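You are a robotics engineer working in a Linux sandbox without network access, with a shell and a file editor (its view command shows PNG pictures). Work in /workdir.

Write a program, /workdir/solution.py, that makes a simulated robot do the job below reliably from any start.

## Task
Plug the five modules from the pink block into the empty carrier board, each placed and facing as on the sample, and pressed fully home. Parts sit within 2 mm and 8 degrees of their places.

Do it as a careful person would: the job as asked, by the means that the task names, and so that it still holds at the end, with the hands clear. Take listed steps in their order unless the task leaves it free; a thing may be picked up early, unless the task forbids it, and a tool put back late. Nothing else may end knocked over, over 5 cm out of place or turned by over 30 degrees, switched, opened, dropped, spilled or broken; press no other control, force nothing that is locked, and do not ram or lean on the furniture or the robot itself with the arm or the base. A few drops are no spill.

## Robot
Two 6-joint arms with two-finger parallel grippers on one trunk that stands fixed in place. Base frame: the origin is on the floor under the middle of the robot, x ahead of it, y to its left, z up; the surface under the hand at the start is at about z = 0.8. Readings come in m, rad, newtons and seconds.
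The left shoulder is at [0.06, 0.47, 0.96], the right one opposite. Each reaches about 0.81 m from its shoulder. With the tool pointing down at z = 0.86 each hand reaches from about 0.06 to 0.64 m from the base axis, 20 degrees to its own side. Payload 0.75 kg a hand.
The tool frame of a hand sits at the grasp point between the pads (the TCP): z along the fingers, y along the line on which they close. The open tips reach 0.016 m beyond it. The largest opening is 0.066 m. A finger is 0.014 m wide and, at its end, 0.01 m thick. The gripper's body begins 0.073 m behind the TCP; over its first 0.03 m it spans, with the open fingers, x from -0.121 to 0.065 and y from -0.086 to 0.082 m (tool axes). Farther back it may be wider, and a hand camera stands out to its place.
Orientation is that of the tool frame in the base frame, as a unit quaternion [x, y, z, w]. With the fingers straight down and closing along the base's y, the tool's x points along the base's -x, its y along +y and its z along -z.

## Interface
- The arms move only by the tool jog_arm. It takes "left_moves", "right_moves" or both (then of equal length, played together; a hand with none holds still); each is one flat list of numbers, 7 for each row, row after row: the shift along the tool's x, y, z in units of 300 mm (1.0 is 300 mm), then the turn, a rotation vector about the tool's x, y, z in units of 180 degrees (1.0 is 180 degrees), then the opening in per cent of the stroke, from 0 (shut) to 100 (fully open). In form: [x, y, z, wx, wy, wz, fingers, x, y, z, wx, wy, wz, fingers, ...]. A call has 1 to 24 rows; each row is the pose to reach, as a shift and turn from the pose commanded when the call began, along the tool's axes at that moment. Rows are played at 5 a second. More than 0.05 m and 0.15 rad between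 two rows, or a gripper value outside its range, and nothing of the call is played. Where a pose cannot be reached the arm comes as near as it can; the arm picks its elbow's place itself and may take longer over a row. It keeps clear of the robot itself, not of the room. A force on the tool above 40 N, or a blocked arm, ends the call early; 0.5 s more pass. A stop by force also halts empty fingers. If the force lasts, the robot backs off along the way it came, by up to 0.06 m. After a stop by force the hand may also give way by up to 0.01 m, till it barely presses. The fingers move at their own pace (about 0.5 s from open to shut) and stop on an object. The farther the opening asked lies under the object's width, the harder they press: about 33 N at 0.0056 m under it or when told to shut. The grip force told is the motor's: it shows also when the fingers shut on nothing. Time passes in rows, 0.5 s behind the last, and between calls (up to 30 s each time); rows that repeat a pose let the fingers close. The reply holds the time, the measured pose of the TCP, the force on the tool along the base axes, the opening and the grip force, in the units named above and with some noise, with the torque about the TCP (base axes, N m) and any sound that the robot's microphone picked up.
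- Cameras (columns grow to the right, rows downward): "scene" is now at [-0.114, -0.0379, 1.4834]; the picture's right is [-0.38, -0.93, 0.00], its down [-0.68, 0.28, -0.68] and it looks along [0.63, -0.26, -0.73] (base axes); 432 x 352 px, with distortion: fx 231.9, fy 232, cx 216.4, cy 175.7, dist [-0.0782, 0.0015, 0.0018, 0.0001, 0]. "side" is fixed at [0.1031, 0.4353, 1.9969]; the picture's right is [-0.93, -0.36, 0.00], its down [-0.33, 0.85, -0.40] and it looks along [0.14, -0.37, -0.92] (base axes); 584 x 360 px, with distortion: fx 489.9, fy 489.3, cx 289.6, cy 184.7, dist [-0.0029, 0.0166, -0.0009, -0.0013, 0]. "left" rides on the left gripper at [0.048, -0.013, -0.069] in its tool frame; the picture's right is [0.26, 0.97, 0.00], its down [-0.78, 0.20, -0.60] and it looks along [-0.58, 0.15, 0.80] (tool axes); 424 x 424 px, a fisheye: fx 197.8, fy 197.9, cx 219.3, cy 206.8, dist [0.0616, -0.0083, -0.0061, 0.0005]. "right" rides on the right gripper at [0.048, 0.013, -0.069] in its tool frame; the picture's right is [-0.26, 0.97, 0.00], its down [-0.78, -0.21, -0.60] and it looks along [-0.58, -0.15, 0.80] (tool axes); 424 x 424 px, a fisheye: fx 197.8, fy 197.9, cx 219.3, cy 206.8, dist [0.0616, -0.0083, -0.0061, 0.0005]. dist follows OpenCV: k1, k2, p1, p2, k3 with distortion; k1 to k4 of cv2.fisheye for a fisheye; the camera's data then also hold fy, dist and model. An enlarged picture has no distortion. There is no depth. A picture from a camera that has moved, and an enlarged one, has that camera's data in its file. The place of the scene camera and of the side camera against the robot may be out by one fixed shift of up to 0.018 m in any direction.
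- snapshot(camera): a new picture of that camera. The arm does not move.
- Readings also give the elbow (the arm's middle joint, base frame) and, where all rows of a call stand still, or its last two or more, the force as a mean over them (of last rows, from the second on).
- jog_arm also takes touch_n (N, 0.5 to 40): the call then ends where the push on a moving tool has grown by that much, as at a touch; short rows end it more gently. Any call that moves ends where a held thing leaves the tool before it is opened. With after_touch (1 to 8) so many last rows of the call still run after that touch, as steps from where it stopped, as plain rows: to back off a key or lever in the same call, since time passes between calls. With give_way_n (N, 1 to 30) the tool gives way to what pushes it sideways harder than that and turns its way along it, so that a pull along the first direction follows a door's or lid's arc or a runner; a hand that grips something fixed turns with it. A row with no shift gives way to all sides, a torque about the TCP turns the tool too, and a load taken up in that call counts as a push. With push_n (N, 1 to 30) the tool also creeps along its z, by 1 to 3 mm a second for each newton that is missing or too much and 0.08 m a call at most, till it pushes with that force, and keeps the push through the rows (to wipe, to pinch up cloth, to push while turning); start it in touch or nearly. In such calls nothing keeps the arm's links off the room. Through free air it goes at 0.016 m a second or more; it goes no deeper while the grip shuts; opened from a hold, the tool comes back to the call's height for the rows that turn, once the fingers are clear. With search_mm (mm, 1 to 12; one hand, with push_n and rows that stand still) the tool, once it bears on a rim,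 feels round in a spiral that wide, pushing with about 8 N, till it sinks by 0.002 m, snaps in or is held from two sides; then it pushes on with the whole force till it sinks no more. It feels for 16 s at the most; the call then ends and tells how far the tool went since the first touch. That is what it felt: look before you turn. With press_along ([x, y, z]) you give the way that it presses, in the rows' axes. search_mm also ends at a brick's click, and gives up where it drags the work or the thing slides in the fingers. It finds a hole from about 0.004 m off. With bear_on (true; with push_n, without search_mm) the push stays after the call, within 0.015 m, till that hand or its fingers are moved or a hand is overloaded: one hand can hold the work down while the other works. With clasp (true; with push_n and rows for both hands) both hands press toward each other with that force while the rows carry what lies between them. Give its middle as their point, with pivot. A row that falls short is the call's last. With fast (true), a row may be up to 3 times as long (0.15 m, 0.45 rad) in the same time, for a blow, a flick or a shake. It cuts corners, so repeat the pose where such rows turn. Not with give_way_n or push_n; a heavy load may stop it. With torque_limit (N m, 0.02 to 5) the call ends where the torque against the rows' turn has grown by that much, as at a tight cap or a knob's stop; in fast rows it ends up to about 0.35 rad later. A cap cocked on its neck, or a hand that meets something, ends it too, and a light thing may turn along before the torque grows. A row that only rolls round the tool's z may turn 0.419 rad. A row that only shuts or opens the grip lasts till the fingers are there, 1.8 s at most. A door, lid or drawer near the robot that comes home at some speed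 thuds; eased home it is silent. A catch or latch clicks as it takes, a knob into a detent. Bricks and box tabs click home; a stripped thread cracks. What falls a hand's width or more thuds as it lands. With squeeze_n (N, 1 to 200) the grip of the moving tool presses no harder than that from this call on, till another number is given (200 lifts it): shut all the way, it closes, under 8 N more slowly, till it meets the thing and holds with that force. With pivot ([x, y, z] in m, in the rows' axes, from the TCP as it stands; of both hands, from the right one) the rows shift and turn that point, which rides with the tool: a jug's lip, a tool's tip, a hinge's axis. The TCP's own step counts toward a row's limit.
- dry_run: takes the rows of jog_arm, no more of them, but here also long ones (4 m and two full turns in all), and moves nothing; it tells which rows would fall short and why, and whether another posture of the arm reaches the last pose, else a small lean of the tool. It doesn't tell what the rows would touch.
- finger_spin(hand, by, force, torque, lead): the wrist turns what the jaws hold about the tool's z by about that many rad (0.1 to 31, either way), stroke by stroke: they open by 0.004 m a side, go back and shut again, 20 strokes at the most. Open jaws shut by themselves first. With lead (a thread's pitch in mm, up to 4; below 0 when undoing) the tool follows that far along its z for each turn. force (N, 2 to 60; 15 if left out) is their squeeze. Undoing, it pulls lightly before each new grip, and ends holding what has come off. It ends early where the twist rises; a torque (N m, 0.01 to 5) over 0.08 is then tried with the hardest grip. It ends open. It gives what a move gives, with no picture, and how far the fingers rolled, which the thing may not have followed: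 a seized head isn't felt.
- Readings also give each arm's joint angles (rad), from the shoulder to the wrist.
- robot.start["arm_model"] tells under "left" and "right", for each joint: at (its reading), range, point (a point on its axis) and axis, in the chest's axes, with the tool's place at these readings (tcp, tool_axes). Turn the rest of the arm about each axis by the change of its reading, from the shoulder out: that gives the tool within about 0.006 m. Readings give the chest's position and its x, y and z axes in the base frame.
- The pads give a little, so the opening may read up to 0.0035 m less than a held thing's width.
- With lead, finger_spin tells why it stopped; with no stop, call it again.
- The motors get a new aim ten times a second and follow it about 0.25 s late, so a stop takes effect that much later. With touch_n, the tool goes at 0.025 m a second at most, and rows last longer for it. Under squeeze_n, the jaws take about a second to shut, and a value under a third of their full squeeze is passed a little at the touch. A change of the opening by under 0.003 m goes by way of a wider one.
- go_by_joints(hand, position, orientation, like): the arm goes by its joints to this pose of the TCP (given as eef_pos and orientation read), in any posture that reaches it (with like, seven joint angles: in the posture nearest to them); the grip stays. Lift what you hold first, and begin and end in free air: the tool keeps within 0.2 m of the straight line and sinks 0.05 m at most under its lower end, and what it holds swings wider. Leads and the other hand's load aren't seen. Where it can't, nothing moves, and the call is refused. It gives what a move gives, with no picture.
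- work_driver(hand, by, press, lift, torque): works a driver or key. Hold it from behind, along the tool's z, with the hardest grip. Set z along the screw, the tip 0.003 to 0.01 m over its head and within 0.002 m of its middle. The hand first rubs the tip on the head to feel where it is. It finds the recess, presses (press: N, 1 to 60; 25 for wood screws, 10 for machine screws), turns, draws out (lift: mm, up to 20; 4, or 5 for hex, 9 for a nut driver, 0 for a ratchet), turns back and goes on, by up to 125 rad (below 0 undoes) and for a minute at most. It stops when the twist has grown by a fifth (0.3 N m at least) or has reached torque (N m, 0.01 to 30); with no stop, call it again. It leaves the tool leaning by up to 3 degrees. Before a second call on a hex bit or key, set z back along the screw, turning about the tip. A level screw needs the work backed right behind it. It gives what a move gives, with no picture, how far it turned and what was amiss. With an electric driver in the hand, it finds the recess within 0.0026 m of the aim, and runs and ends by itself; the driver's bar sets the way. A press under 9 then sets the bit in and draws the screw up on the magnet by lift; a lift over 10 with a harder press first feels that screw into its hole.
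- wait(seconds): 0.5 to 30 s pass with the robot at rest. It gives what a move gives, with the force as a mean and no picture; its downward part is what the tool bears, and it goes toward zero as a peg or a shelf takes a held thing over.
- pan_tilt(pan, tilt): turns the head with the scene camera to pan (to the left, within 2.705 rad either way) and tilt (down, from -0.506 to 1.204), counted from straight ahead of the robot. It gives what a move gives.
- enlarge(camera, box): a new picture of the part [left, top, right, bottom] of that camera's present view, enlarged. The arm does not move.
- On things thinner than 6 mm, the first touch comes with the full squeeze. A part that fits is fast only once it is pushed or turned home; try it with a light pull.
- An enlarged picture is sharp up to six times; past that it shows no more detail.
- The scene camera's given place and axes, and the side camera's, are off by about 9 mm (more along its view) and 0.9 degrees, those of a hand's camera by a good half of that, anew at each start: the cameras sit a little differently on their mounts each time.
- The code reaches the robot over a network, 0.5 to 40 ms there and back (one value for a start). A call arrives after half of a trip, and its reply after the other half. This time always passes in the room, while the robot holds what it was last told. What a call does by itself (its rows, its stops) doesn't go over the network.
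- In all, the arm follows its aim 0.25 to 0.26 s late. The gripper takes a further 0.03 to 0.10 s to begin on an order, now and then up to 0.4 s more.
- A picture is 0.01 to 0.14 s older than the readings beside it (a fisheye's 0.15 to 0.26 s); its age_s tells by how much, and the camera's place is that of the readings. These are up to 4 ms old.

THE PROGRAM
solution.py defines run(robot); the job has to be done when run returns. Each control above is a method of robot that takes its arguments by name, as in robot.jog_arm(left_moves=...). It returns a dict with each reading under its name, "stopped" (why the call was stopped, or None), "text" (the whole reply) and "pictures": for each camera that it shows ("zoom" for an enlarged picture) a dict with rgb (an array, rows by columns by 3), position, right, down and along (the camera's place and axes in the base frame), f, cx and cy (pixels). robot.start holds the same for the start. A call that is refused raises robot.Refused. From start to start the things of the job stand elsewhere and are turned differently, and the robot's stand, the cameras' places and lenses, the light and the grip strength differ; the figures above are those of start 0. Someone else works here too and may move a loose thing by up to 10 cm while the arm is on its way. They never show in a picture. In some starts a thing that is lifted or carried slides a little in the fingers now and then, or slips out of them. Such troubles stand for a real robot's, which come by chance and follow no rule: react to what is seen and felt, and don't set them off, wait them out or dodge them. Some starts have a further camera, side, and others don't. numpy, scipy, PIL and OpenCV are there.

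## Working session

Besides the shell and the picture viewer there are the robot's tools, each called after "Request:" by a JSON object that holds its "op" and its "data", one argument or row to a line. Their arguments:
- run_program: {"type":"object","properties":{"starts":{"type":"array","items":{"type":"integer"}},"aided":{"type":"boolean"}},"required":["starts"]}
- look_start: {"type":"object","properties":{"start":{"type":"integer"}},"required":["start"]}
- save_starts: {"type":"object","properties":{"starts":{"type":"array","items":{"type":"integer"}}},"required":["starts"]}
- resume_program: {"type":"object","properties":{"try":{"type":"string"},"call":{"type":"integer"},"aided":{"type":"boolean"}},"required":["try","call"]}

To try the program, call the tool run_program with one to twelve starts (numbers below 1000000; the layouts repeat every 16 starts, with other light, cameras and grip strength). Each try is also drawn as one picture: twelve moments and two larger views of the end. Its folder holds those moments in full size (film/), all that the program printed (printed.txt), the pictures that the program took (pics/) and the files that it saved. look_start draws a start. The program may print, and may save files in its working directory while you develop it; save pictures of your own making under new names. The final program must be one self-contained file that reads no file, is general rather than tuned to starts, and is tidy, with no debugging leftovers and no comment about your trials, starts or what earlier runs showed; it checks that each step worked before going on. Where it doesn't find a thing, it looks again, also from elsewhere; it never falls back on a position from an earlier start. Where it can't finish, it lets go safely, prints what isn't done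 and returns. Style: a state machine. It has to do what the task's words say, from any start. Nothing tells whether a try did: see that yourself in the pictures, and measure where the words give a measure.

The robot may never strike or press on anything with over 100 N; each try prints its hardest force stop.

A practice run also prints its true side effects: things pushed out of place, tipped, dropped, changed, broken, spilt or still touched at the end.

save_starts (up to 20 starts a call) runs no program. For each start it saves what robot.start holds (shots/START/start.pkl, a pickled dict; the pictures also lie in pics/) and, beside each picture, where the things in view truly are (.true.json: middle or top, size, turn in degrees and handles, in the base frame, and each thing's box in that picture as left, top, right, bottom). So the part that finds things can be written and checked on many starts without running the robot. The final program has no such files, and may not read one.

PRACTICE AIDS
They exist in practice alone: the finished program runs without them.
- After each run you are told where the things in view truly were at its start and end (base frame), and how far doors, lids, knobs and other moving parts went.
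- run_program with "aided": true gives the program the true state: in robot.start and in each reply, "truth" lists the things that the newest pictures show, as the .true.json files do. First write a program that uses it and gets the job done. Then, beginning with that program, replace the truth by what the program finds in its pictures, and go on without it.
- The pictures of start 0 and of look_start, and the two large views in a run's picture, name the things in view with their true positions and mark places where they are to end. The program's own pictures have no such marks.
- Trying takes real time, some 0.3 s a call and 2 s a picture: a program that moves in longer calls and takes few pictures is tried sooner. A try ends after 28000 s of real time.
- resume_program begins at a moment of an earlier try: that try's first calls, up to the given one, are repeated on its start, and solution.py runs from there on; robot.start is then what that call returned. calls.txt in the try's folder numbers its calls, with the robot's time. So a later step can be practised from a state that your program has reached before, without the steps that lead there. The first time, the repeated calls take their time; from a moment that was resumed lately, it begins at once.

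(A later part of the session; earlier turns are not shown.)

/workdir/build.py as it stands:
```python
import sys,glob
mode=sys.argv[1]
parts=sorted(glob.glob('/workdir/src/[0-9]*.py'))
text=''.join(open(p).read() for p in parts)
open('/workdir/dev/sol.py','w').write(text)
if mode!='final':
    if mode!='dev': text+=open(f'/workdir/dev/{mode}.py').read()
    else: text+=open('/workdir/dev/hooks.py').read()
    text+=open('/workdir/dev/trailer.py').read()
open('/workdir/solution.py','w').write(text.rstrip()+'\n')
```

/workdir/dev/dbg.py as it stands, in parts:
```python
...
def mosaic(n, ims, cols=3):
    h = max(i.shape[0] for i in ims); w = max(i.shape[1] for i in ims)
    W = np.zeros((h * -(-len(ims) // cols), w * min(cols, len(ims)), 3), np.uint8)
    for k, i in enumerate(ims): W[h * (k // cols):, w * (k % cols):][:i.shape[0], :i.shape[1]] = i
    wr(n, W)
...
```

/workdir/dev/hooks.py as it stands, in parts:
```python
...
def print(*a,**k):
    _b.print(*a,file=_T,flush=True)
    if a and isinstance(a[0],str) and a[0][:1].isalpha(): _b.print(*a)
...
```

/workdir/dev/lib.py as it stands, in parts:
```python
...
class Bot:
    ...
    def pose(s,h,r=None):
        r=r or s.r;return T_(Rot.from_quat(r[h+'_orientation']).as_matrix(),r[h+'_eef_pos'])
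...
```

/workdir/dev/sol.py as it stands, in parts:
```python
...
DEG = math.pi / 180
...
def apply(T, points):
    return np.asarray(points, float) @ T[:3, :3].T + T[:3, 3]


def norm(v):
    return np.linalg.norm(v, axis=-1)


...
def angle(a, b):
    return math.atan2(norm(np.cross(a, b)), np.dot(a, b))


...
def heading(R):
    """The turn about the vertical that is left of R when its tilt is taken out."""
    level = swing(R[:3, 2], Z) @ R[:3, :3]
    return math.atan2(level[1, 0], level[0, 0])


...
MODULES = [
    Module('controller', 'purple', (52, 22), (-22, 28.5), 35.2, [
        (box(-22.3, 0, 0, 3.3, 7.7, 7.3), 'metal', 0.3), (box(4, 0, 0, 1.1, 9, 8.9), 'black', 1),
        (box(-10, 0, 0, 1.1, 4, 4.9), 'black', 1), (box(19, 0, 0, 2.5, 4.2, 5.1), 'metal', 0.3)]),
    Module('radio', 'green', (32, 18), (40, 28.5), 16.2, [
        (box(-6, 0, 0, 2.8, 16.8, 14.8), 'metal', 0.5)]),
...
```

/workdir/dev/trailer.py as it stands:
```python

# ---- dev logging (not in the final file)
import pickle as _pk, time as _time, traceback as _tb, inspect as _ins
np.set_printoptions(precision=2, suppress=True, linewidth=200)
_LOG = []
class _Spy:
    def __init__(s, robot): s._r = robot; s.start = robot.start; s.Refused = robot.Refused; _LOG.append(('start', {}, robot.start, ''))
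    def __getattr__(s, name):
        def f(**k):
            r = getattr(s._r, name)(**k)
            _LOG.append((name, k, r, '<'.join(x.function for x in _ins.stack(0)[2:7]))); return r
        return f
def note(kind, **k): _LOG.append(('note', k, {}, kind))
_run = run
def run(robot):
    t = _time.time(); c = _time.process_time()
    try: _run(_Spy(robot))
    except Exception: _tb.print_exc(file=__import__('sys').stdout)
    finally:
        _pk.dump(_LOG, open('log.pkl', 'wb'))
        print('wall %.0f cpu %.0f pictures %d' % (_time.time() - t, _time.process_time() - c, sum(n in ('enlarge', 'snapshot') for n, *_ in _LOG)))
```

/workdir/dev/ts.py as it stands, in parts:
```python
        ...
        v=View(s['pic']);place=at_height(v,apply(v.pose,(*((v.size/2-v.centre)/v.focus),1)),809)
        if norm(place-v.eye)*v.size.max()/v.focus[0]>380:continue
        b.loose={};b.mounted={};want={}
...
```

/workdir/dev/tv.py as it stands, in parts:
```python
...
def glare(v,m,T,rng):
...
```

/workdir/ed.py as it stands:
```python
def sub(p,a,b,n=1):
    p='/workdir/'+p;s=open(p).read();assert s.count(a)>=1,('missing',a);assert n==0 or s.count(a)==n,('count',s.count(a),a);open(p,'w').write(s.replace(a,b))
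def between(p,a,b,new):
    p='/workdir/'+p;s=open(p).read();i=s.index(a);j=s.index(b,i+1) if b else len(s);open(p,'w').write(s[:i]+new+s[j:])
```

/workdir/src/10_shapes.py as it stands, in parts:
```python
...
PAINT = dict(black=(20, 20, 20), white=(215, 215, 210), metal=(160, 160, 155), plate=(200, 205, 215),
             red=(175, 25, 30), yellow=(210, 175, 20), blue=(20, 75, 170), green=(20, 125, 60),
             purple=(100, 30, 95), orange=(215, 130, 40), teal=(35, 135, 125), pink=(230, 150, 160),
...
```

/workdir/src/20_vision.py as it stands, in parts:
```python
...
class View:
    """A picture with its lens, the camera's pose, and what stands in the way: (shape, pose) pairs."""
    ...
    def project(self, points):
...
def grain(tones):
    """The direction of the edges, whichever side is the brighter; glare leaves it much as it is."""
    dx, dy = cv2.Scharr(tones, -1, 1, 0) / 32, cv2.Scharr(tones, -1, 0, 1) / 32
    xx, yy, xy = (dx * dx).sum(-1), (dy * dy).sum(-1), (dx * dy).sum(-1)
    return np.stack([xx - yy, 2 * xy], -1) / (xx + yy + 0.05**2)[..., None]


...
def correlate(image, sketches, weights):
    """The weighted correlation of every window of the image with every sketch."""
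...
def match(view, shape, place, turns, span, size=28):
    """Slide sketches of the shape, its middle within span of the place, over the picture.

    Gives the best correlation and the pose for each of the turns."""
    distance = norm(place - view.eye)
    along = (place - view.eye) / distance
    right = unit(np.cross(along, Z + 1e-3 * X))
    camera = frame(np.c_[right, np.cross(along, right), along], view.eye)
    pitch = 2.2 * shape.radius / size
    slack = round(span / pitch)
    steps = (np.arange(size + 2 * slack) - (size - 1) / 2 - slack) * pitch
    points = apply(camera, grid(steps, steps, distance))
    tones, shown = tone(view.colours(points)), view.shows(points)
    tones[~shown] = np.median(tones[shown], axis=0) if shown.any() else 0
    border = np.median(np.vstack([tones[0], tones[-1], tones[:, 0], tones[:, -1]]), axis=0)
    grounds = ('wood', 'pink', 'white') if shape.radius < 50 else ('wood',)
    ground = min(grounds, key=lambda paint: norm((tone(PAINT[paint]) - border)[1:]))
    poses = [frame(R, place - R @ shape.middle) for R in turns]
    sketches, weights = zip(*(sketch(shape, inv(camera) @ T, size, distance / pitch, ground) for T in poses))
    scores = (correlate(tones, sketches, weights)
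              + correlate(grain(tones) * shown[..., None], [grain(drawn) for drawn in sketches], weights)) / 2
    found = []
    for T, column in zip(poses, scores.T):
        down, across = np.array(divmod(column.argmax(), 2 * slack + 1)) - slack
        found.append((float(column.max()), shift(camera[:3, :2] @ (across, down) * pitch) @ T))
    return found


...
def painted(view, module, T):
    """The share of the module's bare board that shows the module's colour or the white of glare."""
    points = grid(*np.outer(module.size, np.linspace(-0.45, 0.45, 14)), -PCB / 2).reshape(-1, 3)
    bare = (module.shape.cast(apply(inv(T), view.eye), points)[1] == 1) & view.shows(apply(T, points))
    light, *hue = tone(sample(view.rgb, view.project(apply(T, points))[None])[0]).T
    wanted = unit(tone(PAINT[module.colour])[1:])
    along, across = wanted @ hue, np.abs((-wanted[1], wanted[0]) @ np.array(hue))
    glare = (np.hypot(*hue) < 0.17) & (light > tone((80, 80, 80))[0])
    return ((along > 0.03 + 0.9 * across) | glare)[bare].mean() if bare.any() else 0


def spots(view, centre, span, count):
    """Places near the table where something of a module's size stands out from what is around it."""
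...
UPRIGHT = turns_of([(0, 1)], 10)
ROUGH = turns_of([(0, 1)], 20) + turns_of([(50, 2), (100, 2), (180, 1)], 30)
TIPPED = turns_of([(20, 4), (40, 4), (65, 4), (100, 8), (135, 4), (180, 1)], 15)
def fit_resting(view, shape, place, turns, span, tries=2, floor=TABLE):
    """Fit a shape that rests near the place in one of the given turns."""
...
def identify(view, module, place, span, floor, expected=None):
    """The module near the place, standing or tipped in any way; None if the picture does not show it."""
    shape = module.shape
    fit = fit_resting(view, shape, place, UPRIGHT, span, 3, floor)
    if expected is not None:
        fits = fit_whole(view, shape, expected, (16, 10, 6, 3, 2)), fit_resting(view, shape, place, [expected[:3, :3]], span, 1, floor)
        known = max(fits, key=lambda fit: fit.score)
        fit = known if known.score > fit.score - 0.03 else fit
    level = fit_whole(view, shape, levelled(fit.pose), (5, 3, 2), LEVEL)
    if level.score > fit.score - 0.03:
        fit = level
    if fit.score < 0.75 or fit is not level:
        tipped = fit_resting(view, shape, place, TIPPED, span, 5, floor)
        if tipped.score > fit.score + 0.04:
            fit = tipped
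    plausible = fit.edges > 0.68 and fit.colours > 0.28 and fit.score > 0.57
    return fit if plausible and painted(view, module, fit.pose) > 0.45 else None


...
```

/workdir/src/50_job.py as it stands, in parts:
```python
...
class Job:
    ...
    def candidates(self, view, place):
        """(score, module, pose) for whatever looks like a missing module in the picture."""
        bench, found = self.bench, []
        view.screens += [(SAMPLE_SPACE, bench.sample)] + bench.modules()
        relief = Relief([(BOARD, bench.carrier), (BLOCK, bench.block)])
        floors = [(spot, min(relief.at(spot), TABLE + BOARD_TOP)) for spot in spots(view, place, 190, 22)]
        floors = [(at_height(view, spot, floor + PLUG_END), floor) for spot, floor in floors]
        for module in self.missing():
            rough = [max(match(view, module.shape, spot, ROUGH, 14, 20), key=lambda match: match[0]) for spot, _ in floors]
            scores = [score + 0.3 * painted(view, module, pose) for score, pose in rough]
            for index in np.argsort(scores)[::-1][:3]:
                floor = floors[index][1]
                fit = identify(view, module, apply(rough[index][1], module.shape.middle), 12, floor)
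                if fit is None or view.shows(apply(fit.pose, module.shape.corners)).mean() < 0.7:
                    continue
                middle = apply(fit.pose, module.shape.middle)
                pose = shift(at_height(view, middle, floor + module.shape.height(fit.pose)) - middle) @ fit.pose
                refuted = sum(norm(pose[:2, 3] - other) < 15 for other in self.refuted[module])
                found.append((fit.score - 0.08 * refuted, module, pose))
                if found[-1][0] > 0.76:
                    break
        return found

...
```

```bash
cd /workdir/dev; sed -i 's/>380:continue/>470:continue/;s/\[1:40\]/[0:40]/' ts.py; (python3 ts.py 011_start0 012_start1 013_start2 013_start9 > /tmp/a.txt &  python3 ts.py 013_start4 013_start15 > /tmp/b.txt; wait); cat /tmp/a.txt /tmp/b.txt
```

```text
MISS 011_start0 44 purple [ 316. -224.  808.]
MISS 011_start0 46 purple [ 316. -224.  808.]
weak 011_start0 46 green 0.74
FALSE 011_start0 46 green 0.68 [ 569. -133.  813.] 13
FALSE 011_start0 48 green 0.60 [ 581. -174.  813.] 135
MISS 011_start0 116 purple [ 316. -224.  808.]
FALSE 013_start9 48 green 0.57 [ 683. -145.  811.] 136
FALSE 013_start9 50 purple 0.61 [390.  69. 838.] 104
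FALSE 013_start9 50 purple 0.57 [390. 107. 837.] 112
FALSE 013_start9 50 yellow 0.58 [402.  64. 820.] 174
FALSE 013_start9 51 yellow 0.58 [ 649. -595.  813.] 145
pictures 27 wanted 55 missed 3 false 7 202s
MISS 013_start4 44 purple [ 421. -179.  808.]
MISS 013_start4 44 green [ 568. -134.  808.]
weak 013_start4 46 purple 0.65
MISS 013_start4 46 green [ 568. -134.  808.]
FALSE 013_start4 47 blue 0.58 [510. 139. 825.] 12
MISS 013_start4 48 green [ 568. -134.  808.]
FALSE 013_start4 49 yellow 0.61 [457. 115. 820.] 175
MISS 013_start4 122 green [ 568. -134.  808.]
MISS 013_start4 130 green [ 568. -134.  808.]
MISS 013_start4 138 green [ 568. -134.  808.]
MISS 013_start4 168 purple [527. -19. 815.]
MISS 013_start4 168 green [ 568. -134.  808.]
FALSE 013_start4 168 purple 0.64 [470.  73. 823.] 55
FALSE 013_start4 168 purple 0.64 [470.  73. 823.] 55
MISS 013_start4 333 green [ 568. -134.  808.]
FALSE 013_start4 333 green 0.59 [729. -91. 817.] 100
MISS 013_start4 335 green [ 568. -134.  808.]
FALSE 013_start4 335 green 0.59 [ 734. -141.  813.] 132
FALSE 013_start4 336 green 0.59 [727. -91. 817.] 107
weak 013_start15 48 purple 0.73
MISS 013_start15 48 green [285.  67. 808.]
FALSE 013_start15 49 blue 0.62 [326. 120. 823.] 136
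weak 013_start15 50 purple 0.73
FALSE 013_start15 50 green 0.59 [585. -92. 813.] 11
FALSE 013_start15 50 green 0.58 [ 592. -135.  812.] 0
FALSE 013_start15 51 green 0.61 [600. -86. 810.] 148
FALSE 013_start15 51 blue 0.59 [385.  80. 829.] 67
FALSE 013_start15 52 blue 0.63 [521.  50. 815.] 68
FALSE 013_start15 53 purple 0.69 [379. 142. 817.] 167
FALSE 013_start15 54 blue 0.58 [ 609. -485.  814.] 131
FALSE 013_start15 54 blue 0.59 [ 609. -485.  814.] 131
weak 013_start15 171 purple 0.75
FALSE 013_start15 172 purple 0.63 [380. 142. 817.] 165
FALSE 013_start15 172 blue 0.67 [376. 141. 828.] 107
FALSE 013_start15 174 blue 0.68 [376. 141. 828.] 106
weak 013_start15 175 purple 0.76
pictures 29 wanted 46 missed 12 false 19 257s
```

View /workdir/v/t.png

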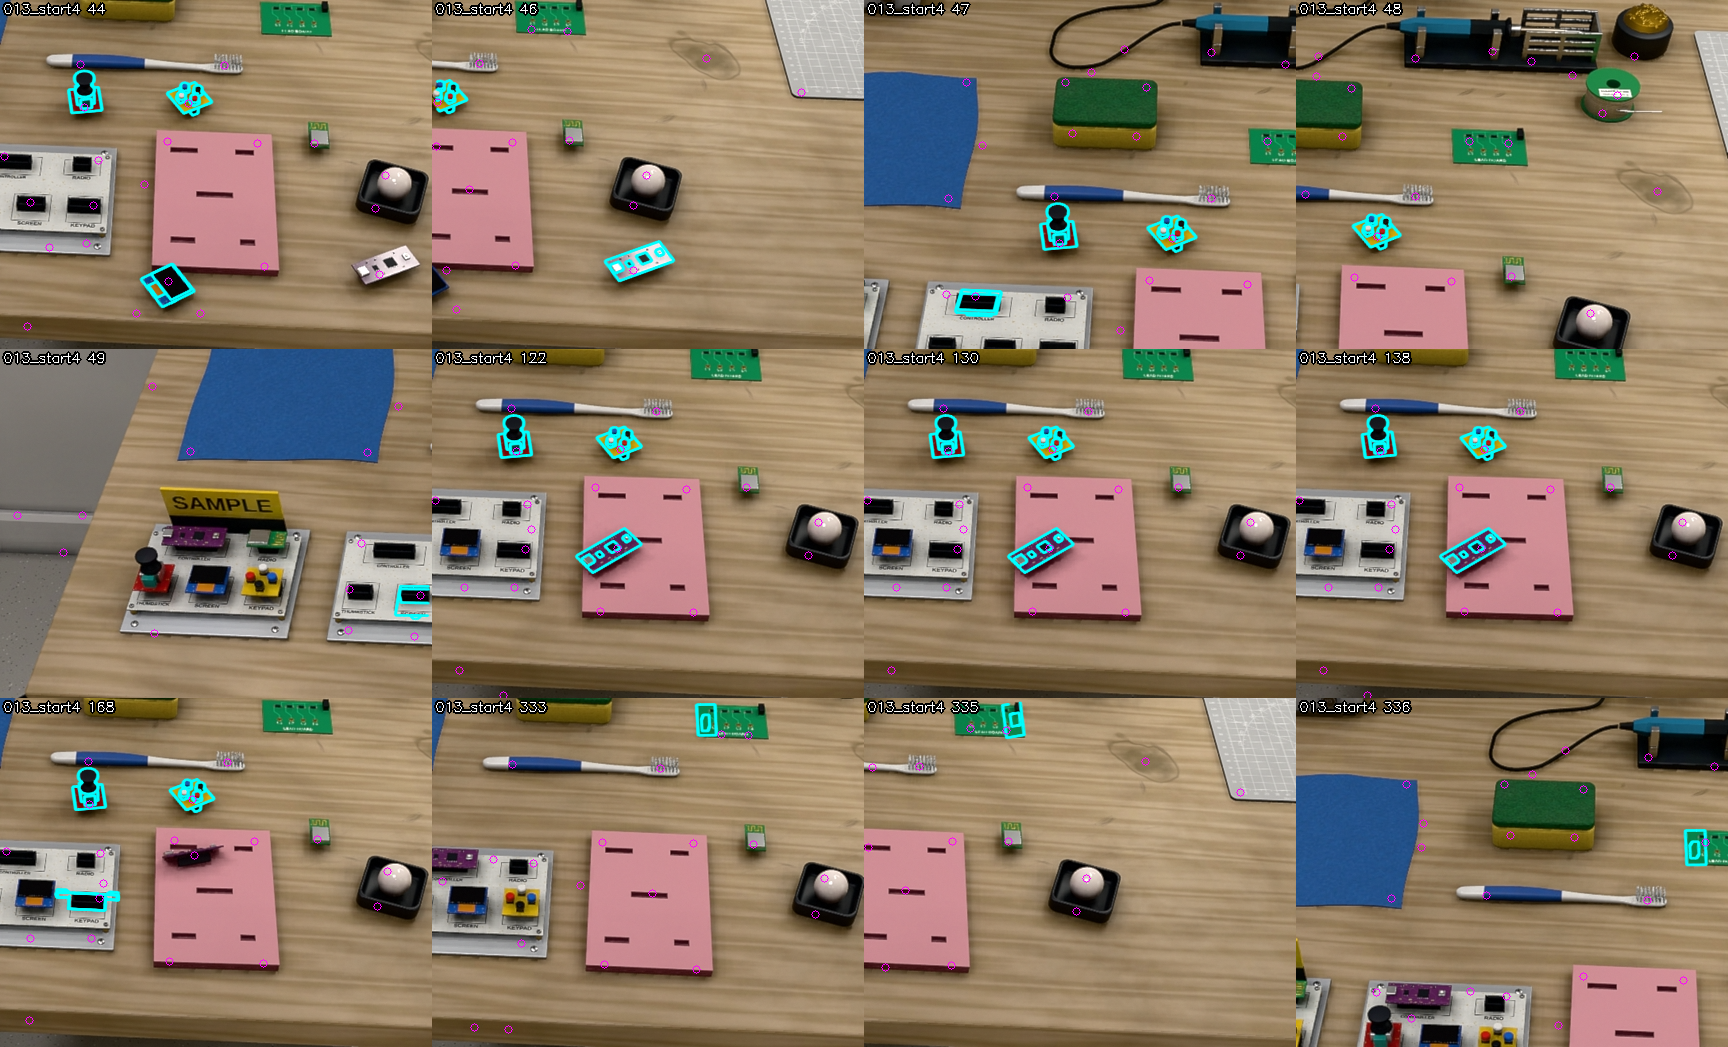

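```bash
cd /workdir/dev; cat > t3.py <<'E'
from show import *
ims=[]
for run,n,col,p in (('013_start4',44,'green',(568,-134,808)),('013_start4',335,'green',(568,-134,808)),('013_start15',48,'green',(285,67,808)),('013_start4',168,'purple',(527,-19,815)),('013_start4',44,'purple',(421,-179,808)),('011_start0',44,'purple',(316,-224,808)),('011_start0',46,'purple',(316,-224,808)),('011_start0',46,'green',None)):
    S=pickle.load(open(f'sets/{run}.pkl','rb'));s=[s for s in S['scenes'] if s['n']==n][0];v=View(s['pic']);m=[m for m in MODULES if m.colour==col][0]
    p=np.array(p,float) if p else np.array([463,-218,808.])
    sp=spots(v,p,100,22);q=sp[norm((sp-p)[:,:2]).argmin()]
    sc,T=max(match(v,m.shape,q,ROUGH,14,20),key=lambda x:x[0])
    print(run,n,col,'spot',(q-p).round(),'rough %.2f painted %.2f'%(sc,painted(v,m,T)))
    for turns in(UPRIGHT,TIPPED):
        f=fit_resting(v,m.shape,apply(T,m.shape.middle),turns,12,4,p[2]-8);print('   %.2f %.2f painted %.2f'%(f.edges,f.colours,painted(v,m,f.pose)),round(heading(f.pose)/DEG),round(angle(f.pose[:3,2],Z)/DEG))
    c=v.project(p).astype(int);crop=v.rgb[max(0,c[1]-40):c[1]+40,max(0,c[0]-40):c[0]+40].astype(np.uint8);ims.append(cv2.resize(crop,None,fx=4,fy=4,interpolation=cv2.INTER_NEAREST))
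mosaic('t',ims,4)
E
python3 t3.py
```

```text
013_start4 44 green spot [-7.  5.  4.] rough 0.60 painted 0.35
   0.96 0.58 painted 0.41 0 2
   0.97 0.59 painted 0.27 -1 6
013_start4 335 green spot [-7.  5.  4.] rough 0.61 painted 0.42
   0.97 0.60 painted 0.44 -1 1
   0.97 0.59 painted 0.48 -1 2
013_start15 48 green spot [5. 2. 4.] rough 0.55 painted 0.63
   0.96 0.58 painted 0.65 -93 7
   0.97 0.59 painted 0.66 -93 7
013_start4 168 purple spot [ 5.  5. -3.] rough 0.54 painted 0.34
   0.62 0.38 painted 0.55 -67 10
   0.82 0.54 painted 0.66 96 64
013_start4 44 purple spot [-7.  5.  4.] rough 0.31 painted 0.00
   0.48 0.21 painted 0.87 116 4
   0.49 0.23 painted 0.53 -77 70
011_start0 44 purple spot [-7. 14.  4.] rough 0.39 painted 0.01
   0.94 0.36 painted 1.00 -92 4
   0.70 0.38 painted 0.02 86 65
011_start0 46 purple spot [-7. 14.  4.] rough 0.39 painted 0.02
   0.97 0.36 painted 1.00 -92 4
   0.96 0.36 painted 1.00 -92 4
011_start0 46 green spot [-64. -31.   4.] rough 0.41 painted 0.20
   0.50 0.23 painted 0.30 41 11
   0.57 0.39 painted 0.16 3 97
```

View /workdir/v/t.png

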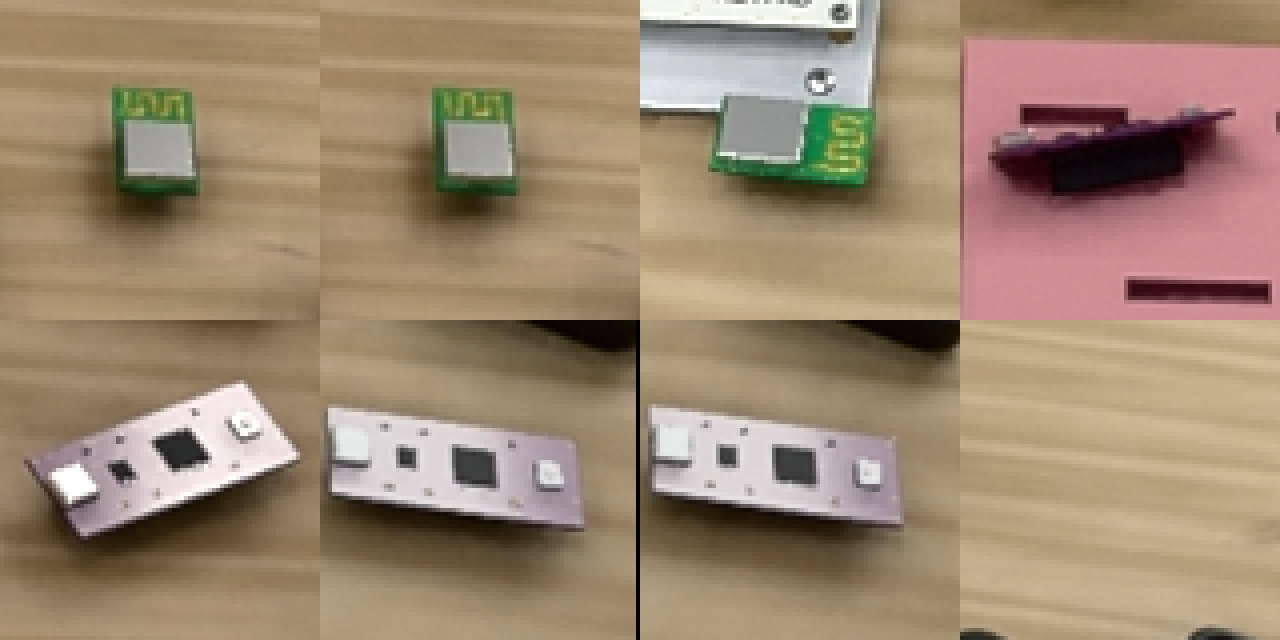

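```bash
cd /workdir; python3 - <<'E'
from ed import *
V='src/20_vision.py'
sub('src/10_shapes.py',"green=(20, 125, 60)","green=(45, 125, 50)")
sub(V,'''    scores = (correlate(tones, sketches, weights)
              + correlate(grain(tones) * shown[..., None], [grain(drawn) for drawn in sketches], weights)) / 2
''','''    by_grain = correlate(grain(tones) * shown[..., None], [grain(drawn) for drawn in sketches], weights)
    scores = np.maximum((correlate(tones, sketches, weights) + by_grain) / 2, 0.8 * by_grain)
''')
sub(V,'''    """The share of the module's bare board that shows the module's colour or the white of glare."""''','''    """The share of the module's bare board that shows the module's colour; the white of glare counts half."""''')
sub(V,"return ((along > 0.03 + 0.9 * across) | glare)[bare].mean() if bare.any() else 0","return np.maximum(along > 0.08 + 0.8 * across, 0.5 * glare)[bare].mean() if bare.any() else 0")
sub(V,"painted(view, module, fit.pose) > 0.45","painted(view, module, fit.pose) > 0.3")
J='src/50_job.py'
sub(J,"found.append((fit.score - 0.08 * refuted, module, pose))","pale = max(0, 0.7 - painted(view, module, fit.pose))\n                found.append((fit.score - 0.08 * refuted - 0.25 * pale, module, pose))")
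sub(J,"np.argsort(scores)[::-1][:3]","np.argsort(scores)[::-1][:4]")
E
python3 build.py dev; cd dev;  (python3 ts.py 011_start0 012_start1 013_start2 013_start9 > /tmp/a.txt &  python3 ts.py 013_start4 013_start15 > /tmp/b.txt; wait); cat /tmp/a.txt /tmp/b.txt | cut -c1-70
```

```text
MISS 011_start0 44 purple [ 316. -224.  808.]
weak 011_start0 46 purple 0.70
weak 011_start0 46 green 0.75
FALSE 011_start0 46 green 0.68 [ 569. -133.  813.] 13
FALSE 011_start0 47 green 0.60 [ 580. -127.  813.] 33
FALSE 011_start0 47 blue 0.61 [489. 197. 812.] 133
FALSE 011_start0 48 green 0.59 [ 582. -127.  811.] 143
FALSE 011_start0 48 green 0.61 [ 581. -174.  813.] 135
weak 011_start0 116 purple 0.70
FALSE 013_start9 47 red 0.57 [338. -96. 826.] 177
FALSE 013_start9 48 green 0.59 [ 684. -146.  811.] 142
FALSE 013_start9 48 blue 0.64 [592.  25. 813.] 134
FALSE 013_start9 50 yellow 0.57 [402.  64. 820.] 174
FALSE 013_start9 50 yellow 0.60 [410. 147. 818.] 95
FALSE 013_start9 51 yellow 0.58 [ 649. -595.  813.] 145
pictures 27 wanted 55 missed 1 false 11 277s
weak 013_start4 44 purple 0.71
weak 013_start4 46 purple 0.70
FALSE 013_start4 47 blue 0.50 [510. 139. 825.] 12
FALSE 013_start4 49 yellow 0.54 [457. 115. 820.] 175
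weak 013_start4 168 purple 0.67
FALSE 013_start4 336 green 0.58 [727. -91. 817.] 107
FALSE 013_start15 49 blue 0.56 [326. 120. 823.] 136
FALSE 013_start15 50 green 0.58 [585. -92. 813.] 11
FALSE 013_start15 51 green 0.60 [600. -86. 810.] 148
FALSE 013_start15 51 blue 0.57 [516.  84. 813.] 140
FALSE 013_start15 51 blue 0.53 [385.  80. 829.] 67
FALSE 013_start15 52 green 0.61 [598. -86. 812.] 134
FALSE 013_start15 52 blue 0.62 [523.  49. 813.] 26
FALSE 013_start15 53 purple 0.63 [379. 142. 817.] 167
FALSE 013_start15 54 green 0.52 [ 280. -170.  807.] 134
FALSE 013_start15 54 blue 0.48 [ 609. -485.  814.] 131
FALSE 013_start15 170 blue 0.63 [515.  80. 814.] 136
weak 013_start15 171 purple 0.74
FALSE 013_start15 172 purple 0.56 [380. 142. 817.] 165
FALSE 013_start15 172 blue 0.61 [515.  79. 815.] 136
weak 013_start15 175 purple 0.73
pictures 29 wanted 46 missed 0 false 16 321s
```

```bash
cd /workdir; ls; wc -l src/*.py dev/hooks.py dev/trailer.py; ls runs
```

```text
build.py
dev
ed.py
pics
runs
shots
solution.py
src
start0
tile.py
v
   89 src/00_head.py
  133 src/10_shapes.py
  325 src/20_vision.py
  311 src/30_arm.py
  183 src/40_plan.py
  503 src/50_job.py
   52 dev/hooks.py
   21 dev/trailer.py
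 1617 total
002_start0
003_start0
004_start0
005_start0
006_start0
007_start0
007_start1
008_start0
009_start0
010_start3
011_start0
012_start1
012_start2
013_start15
013_start2
013_start4
013_start9
```

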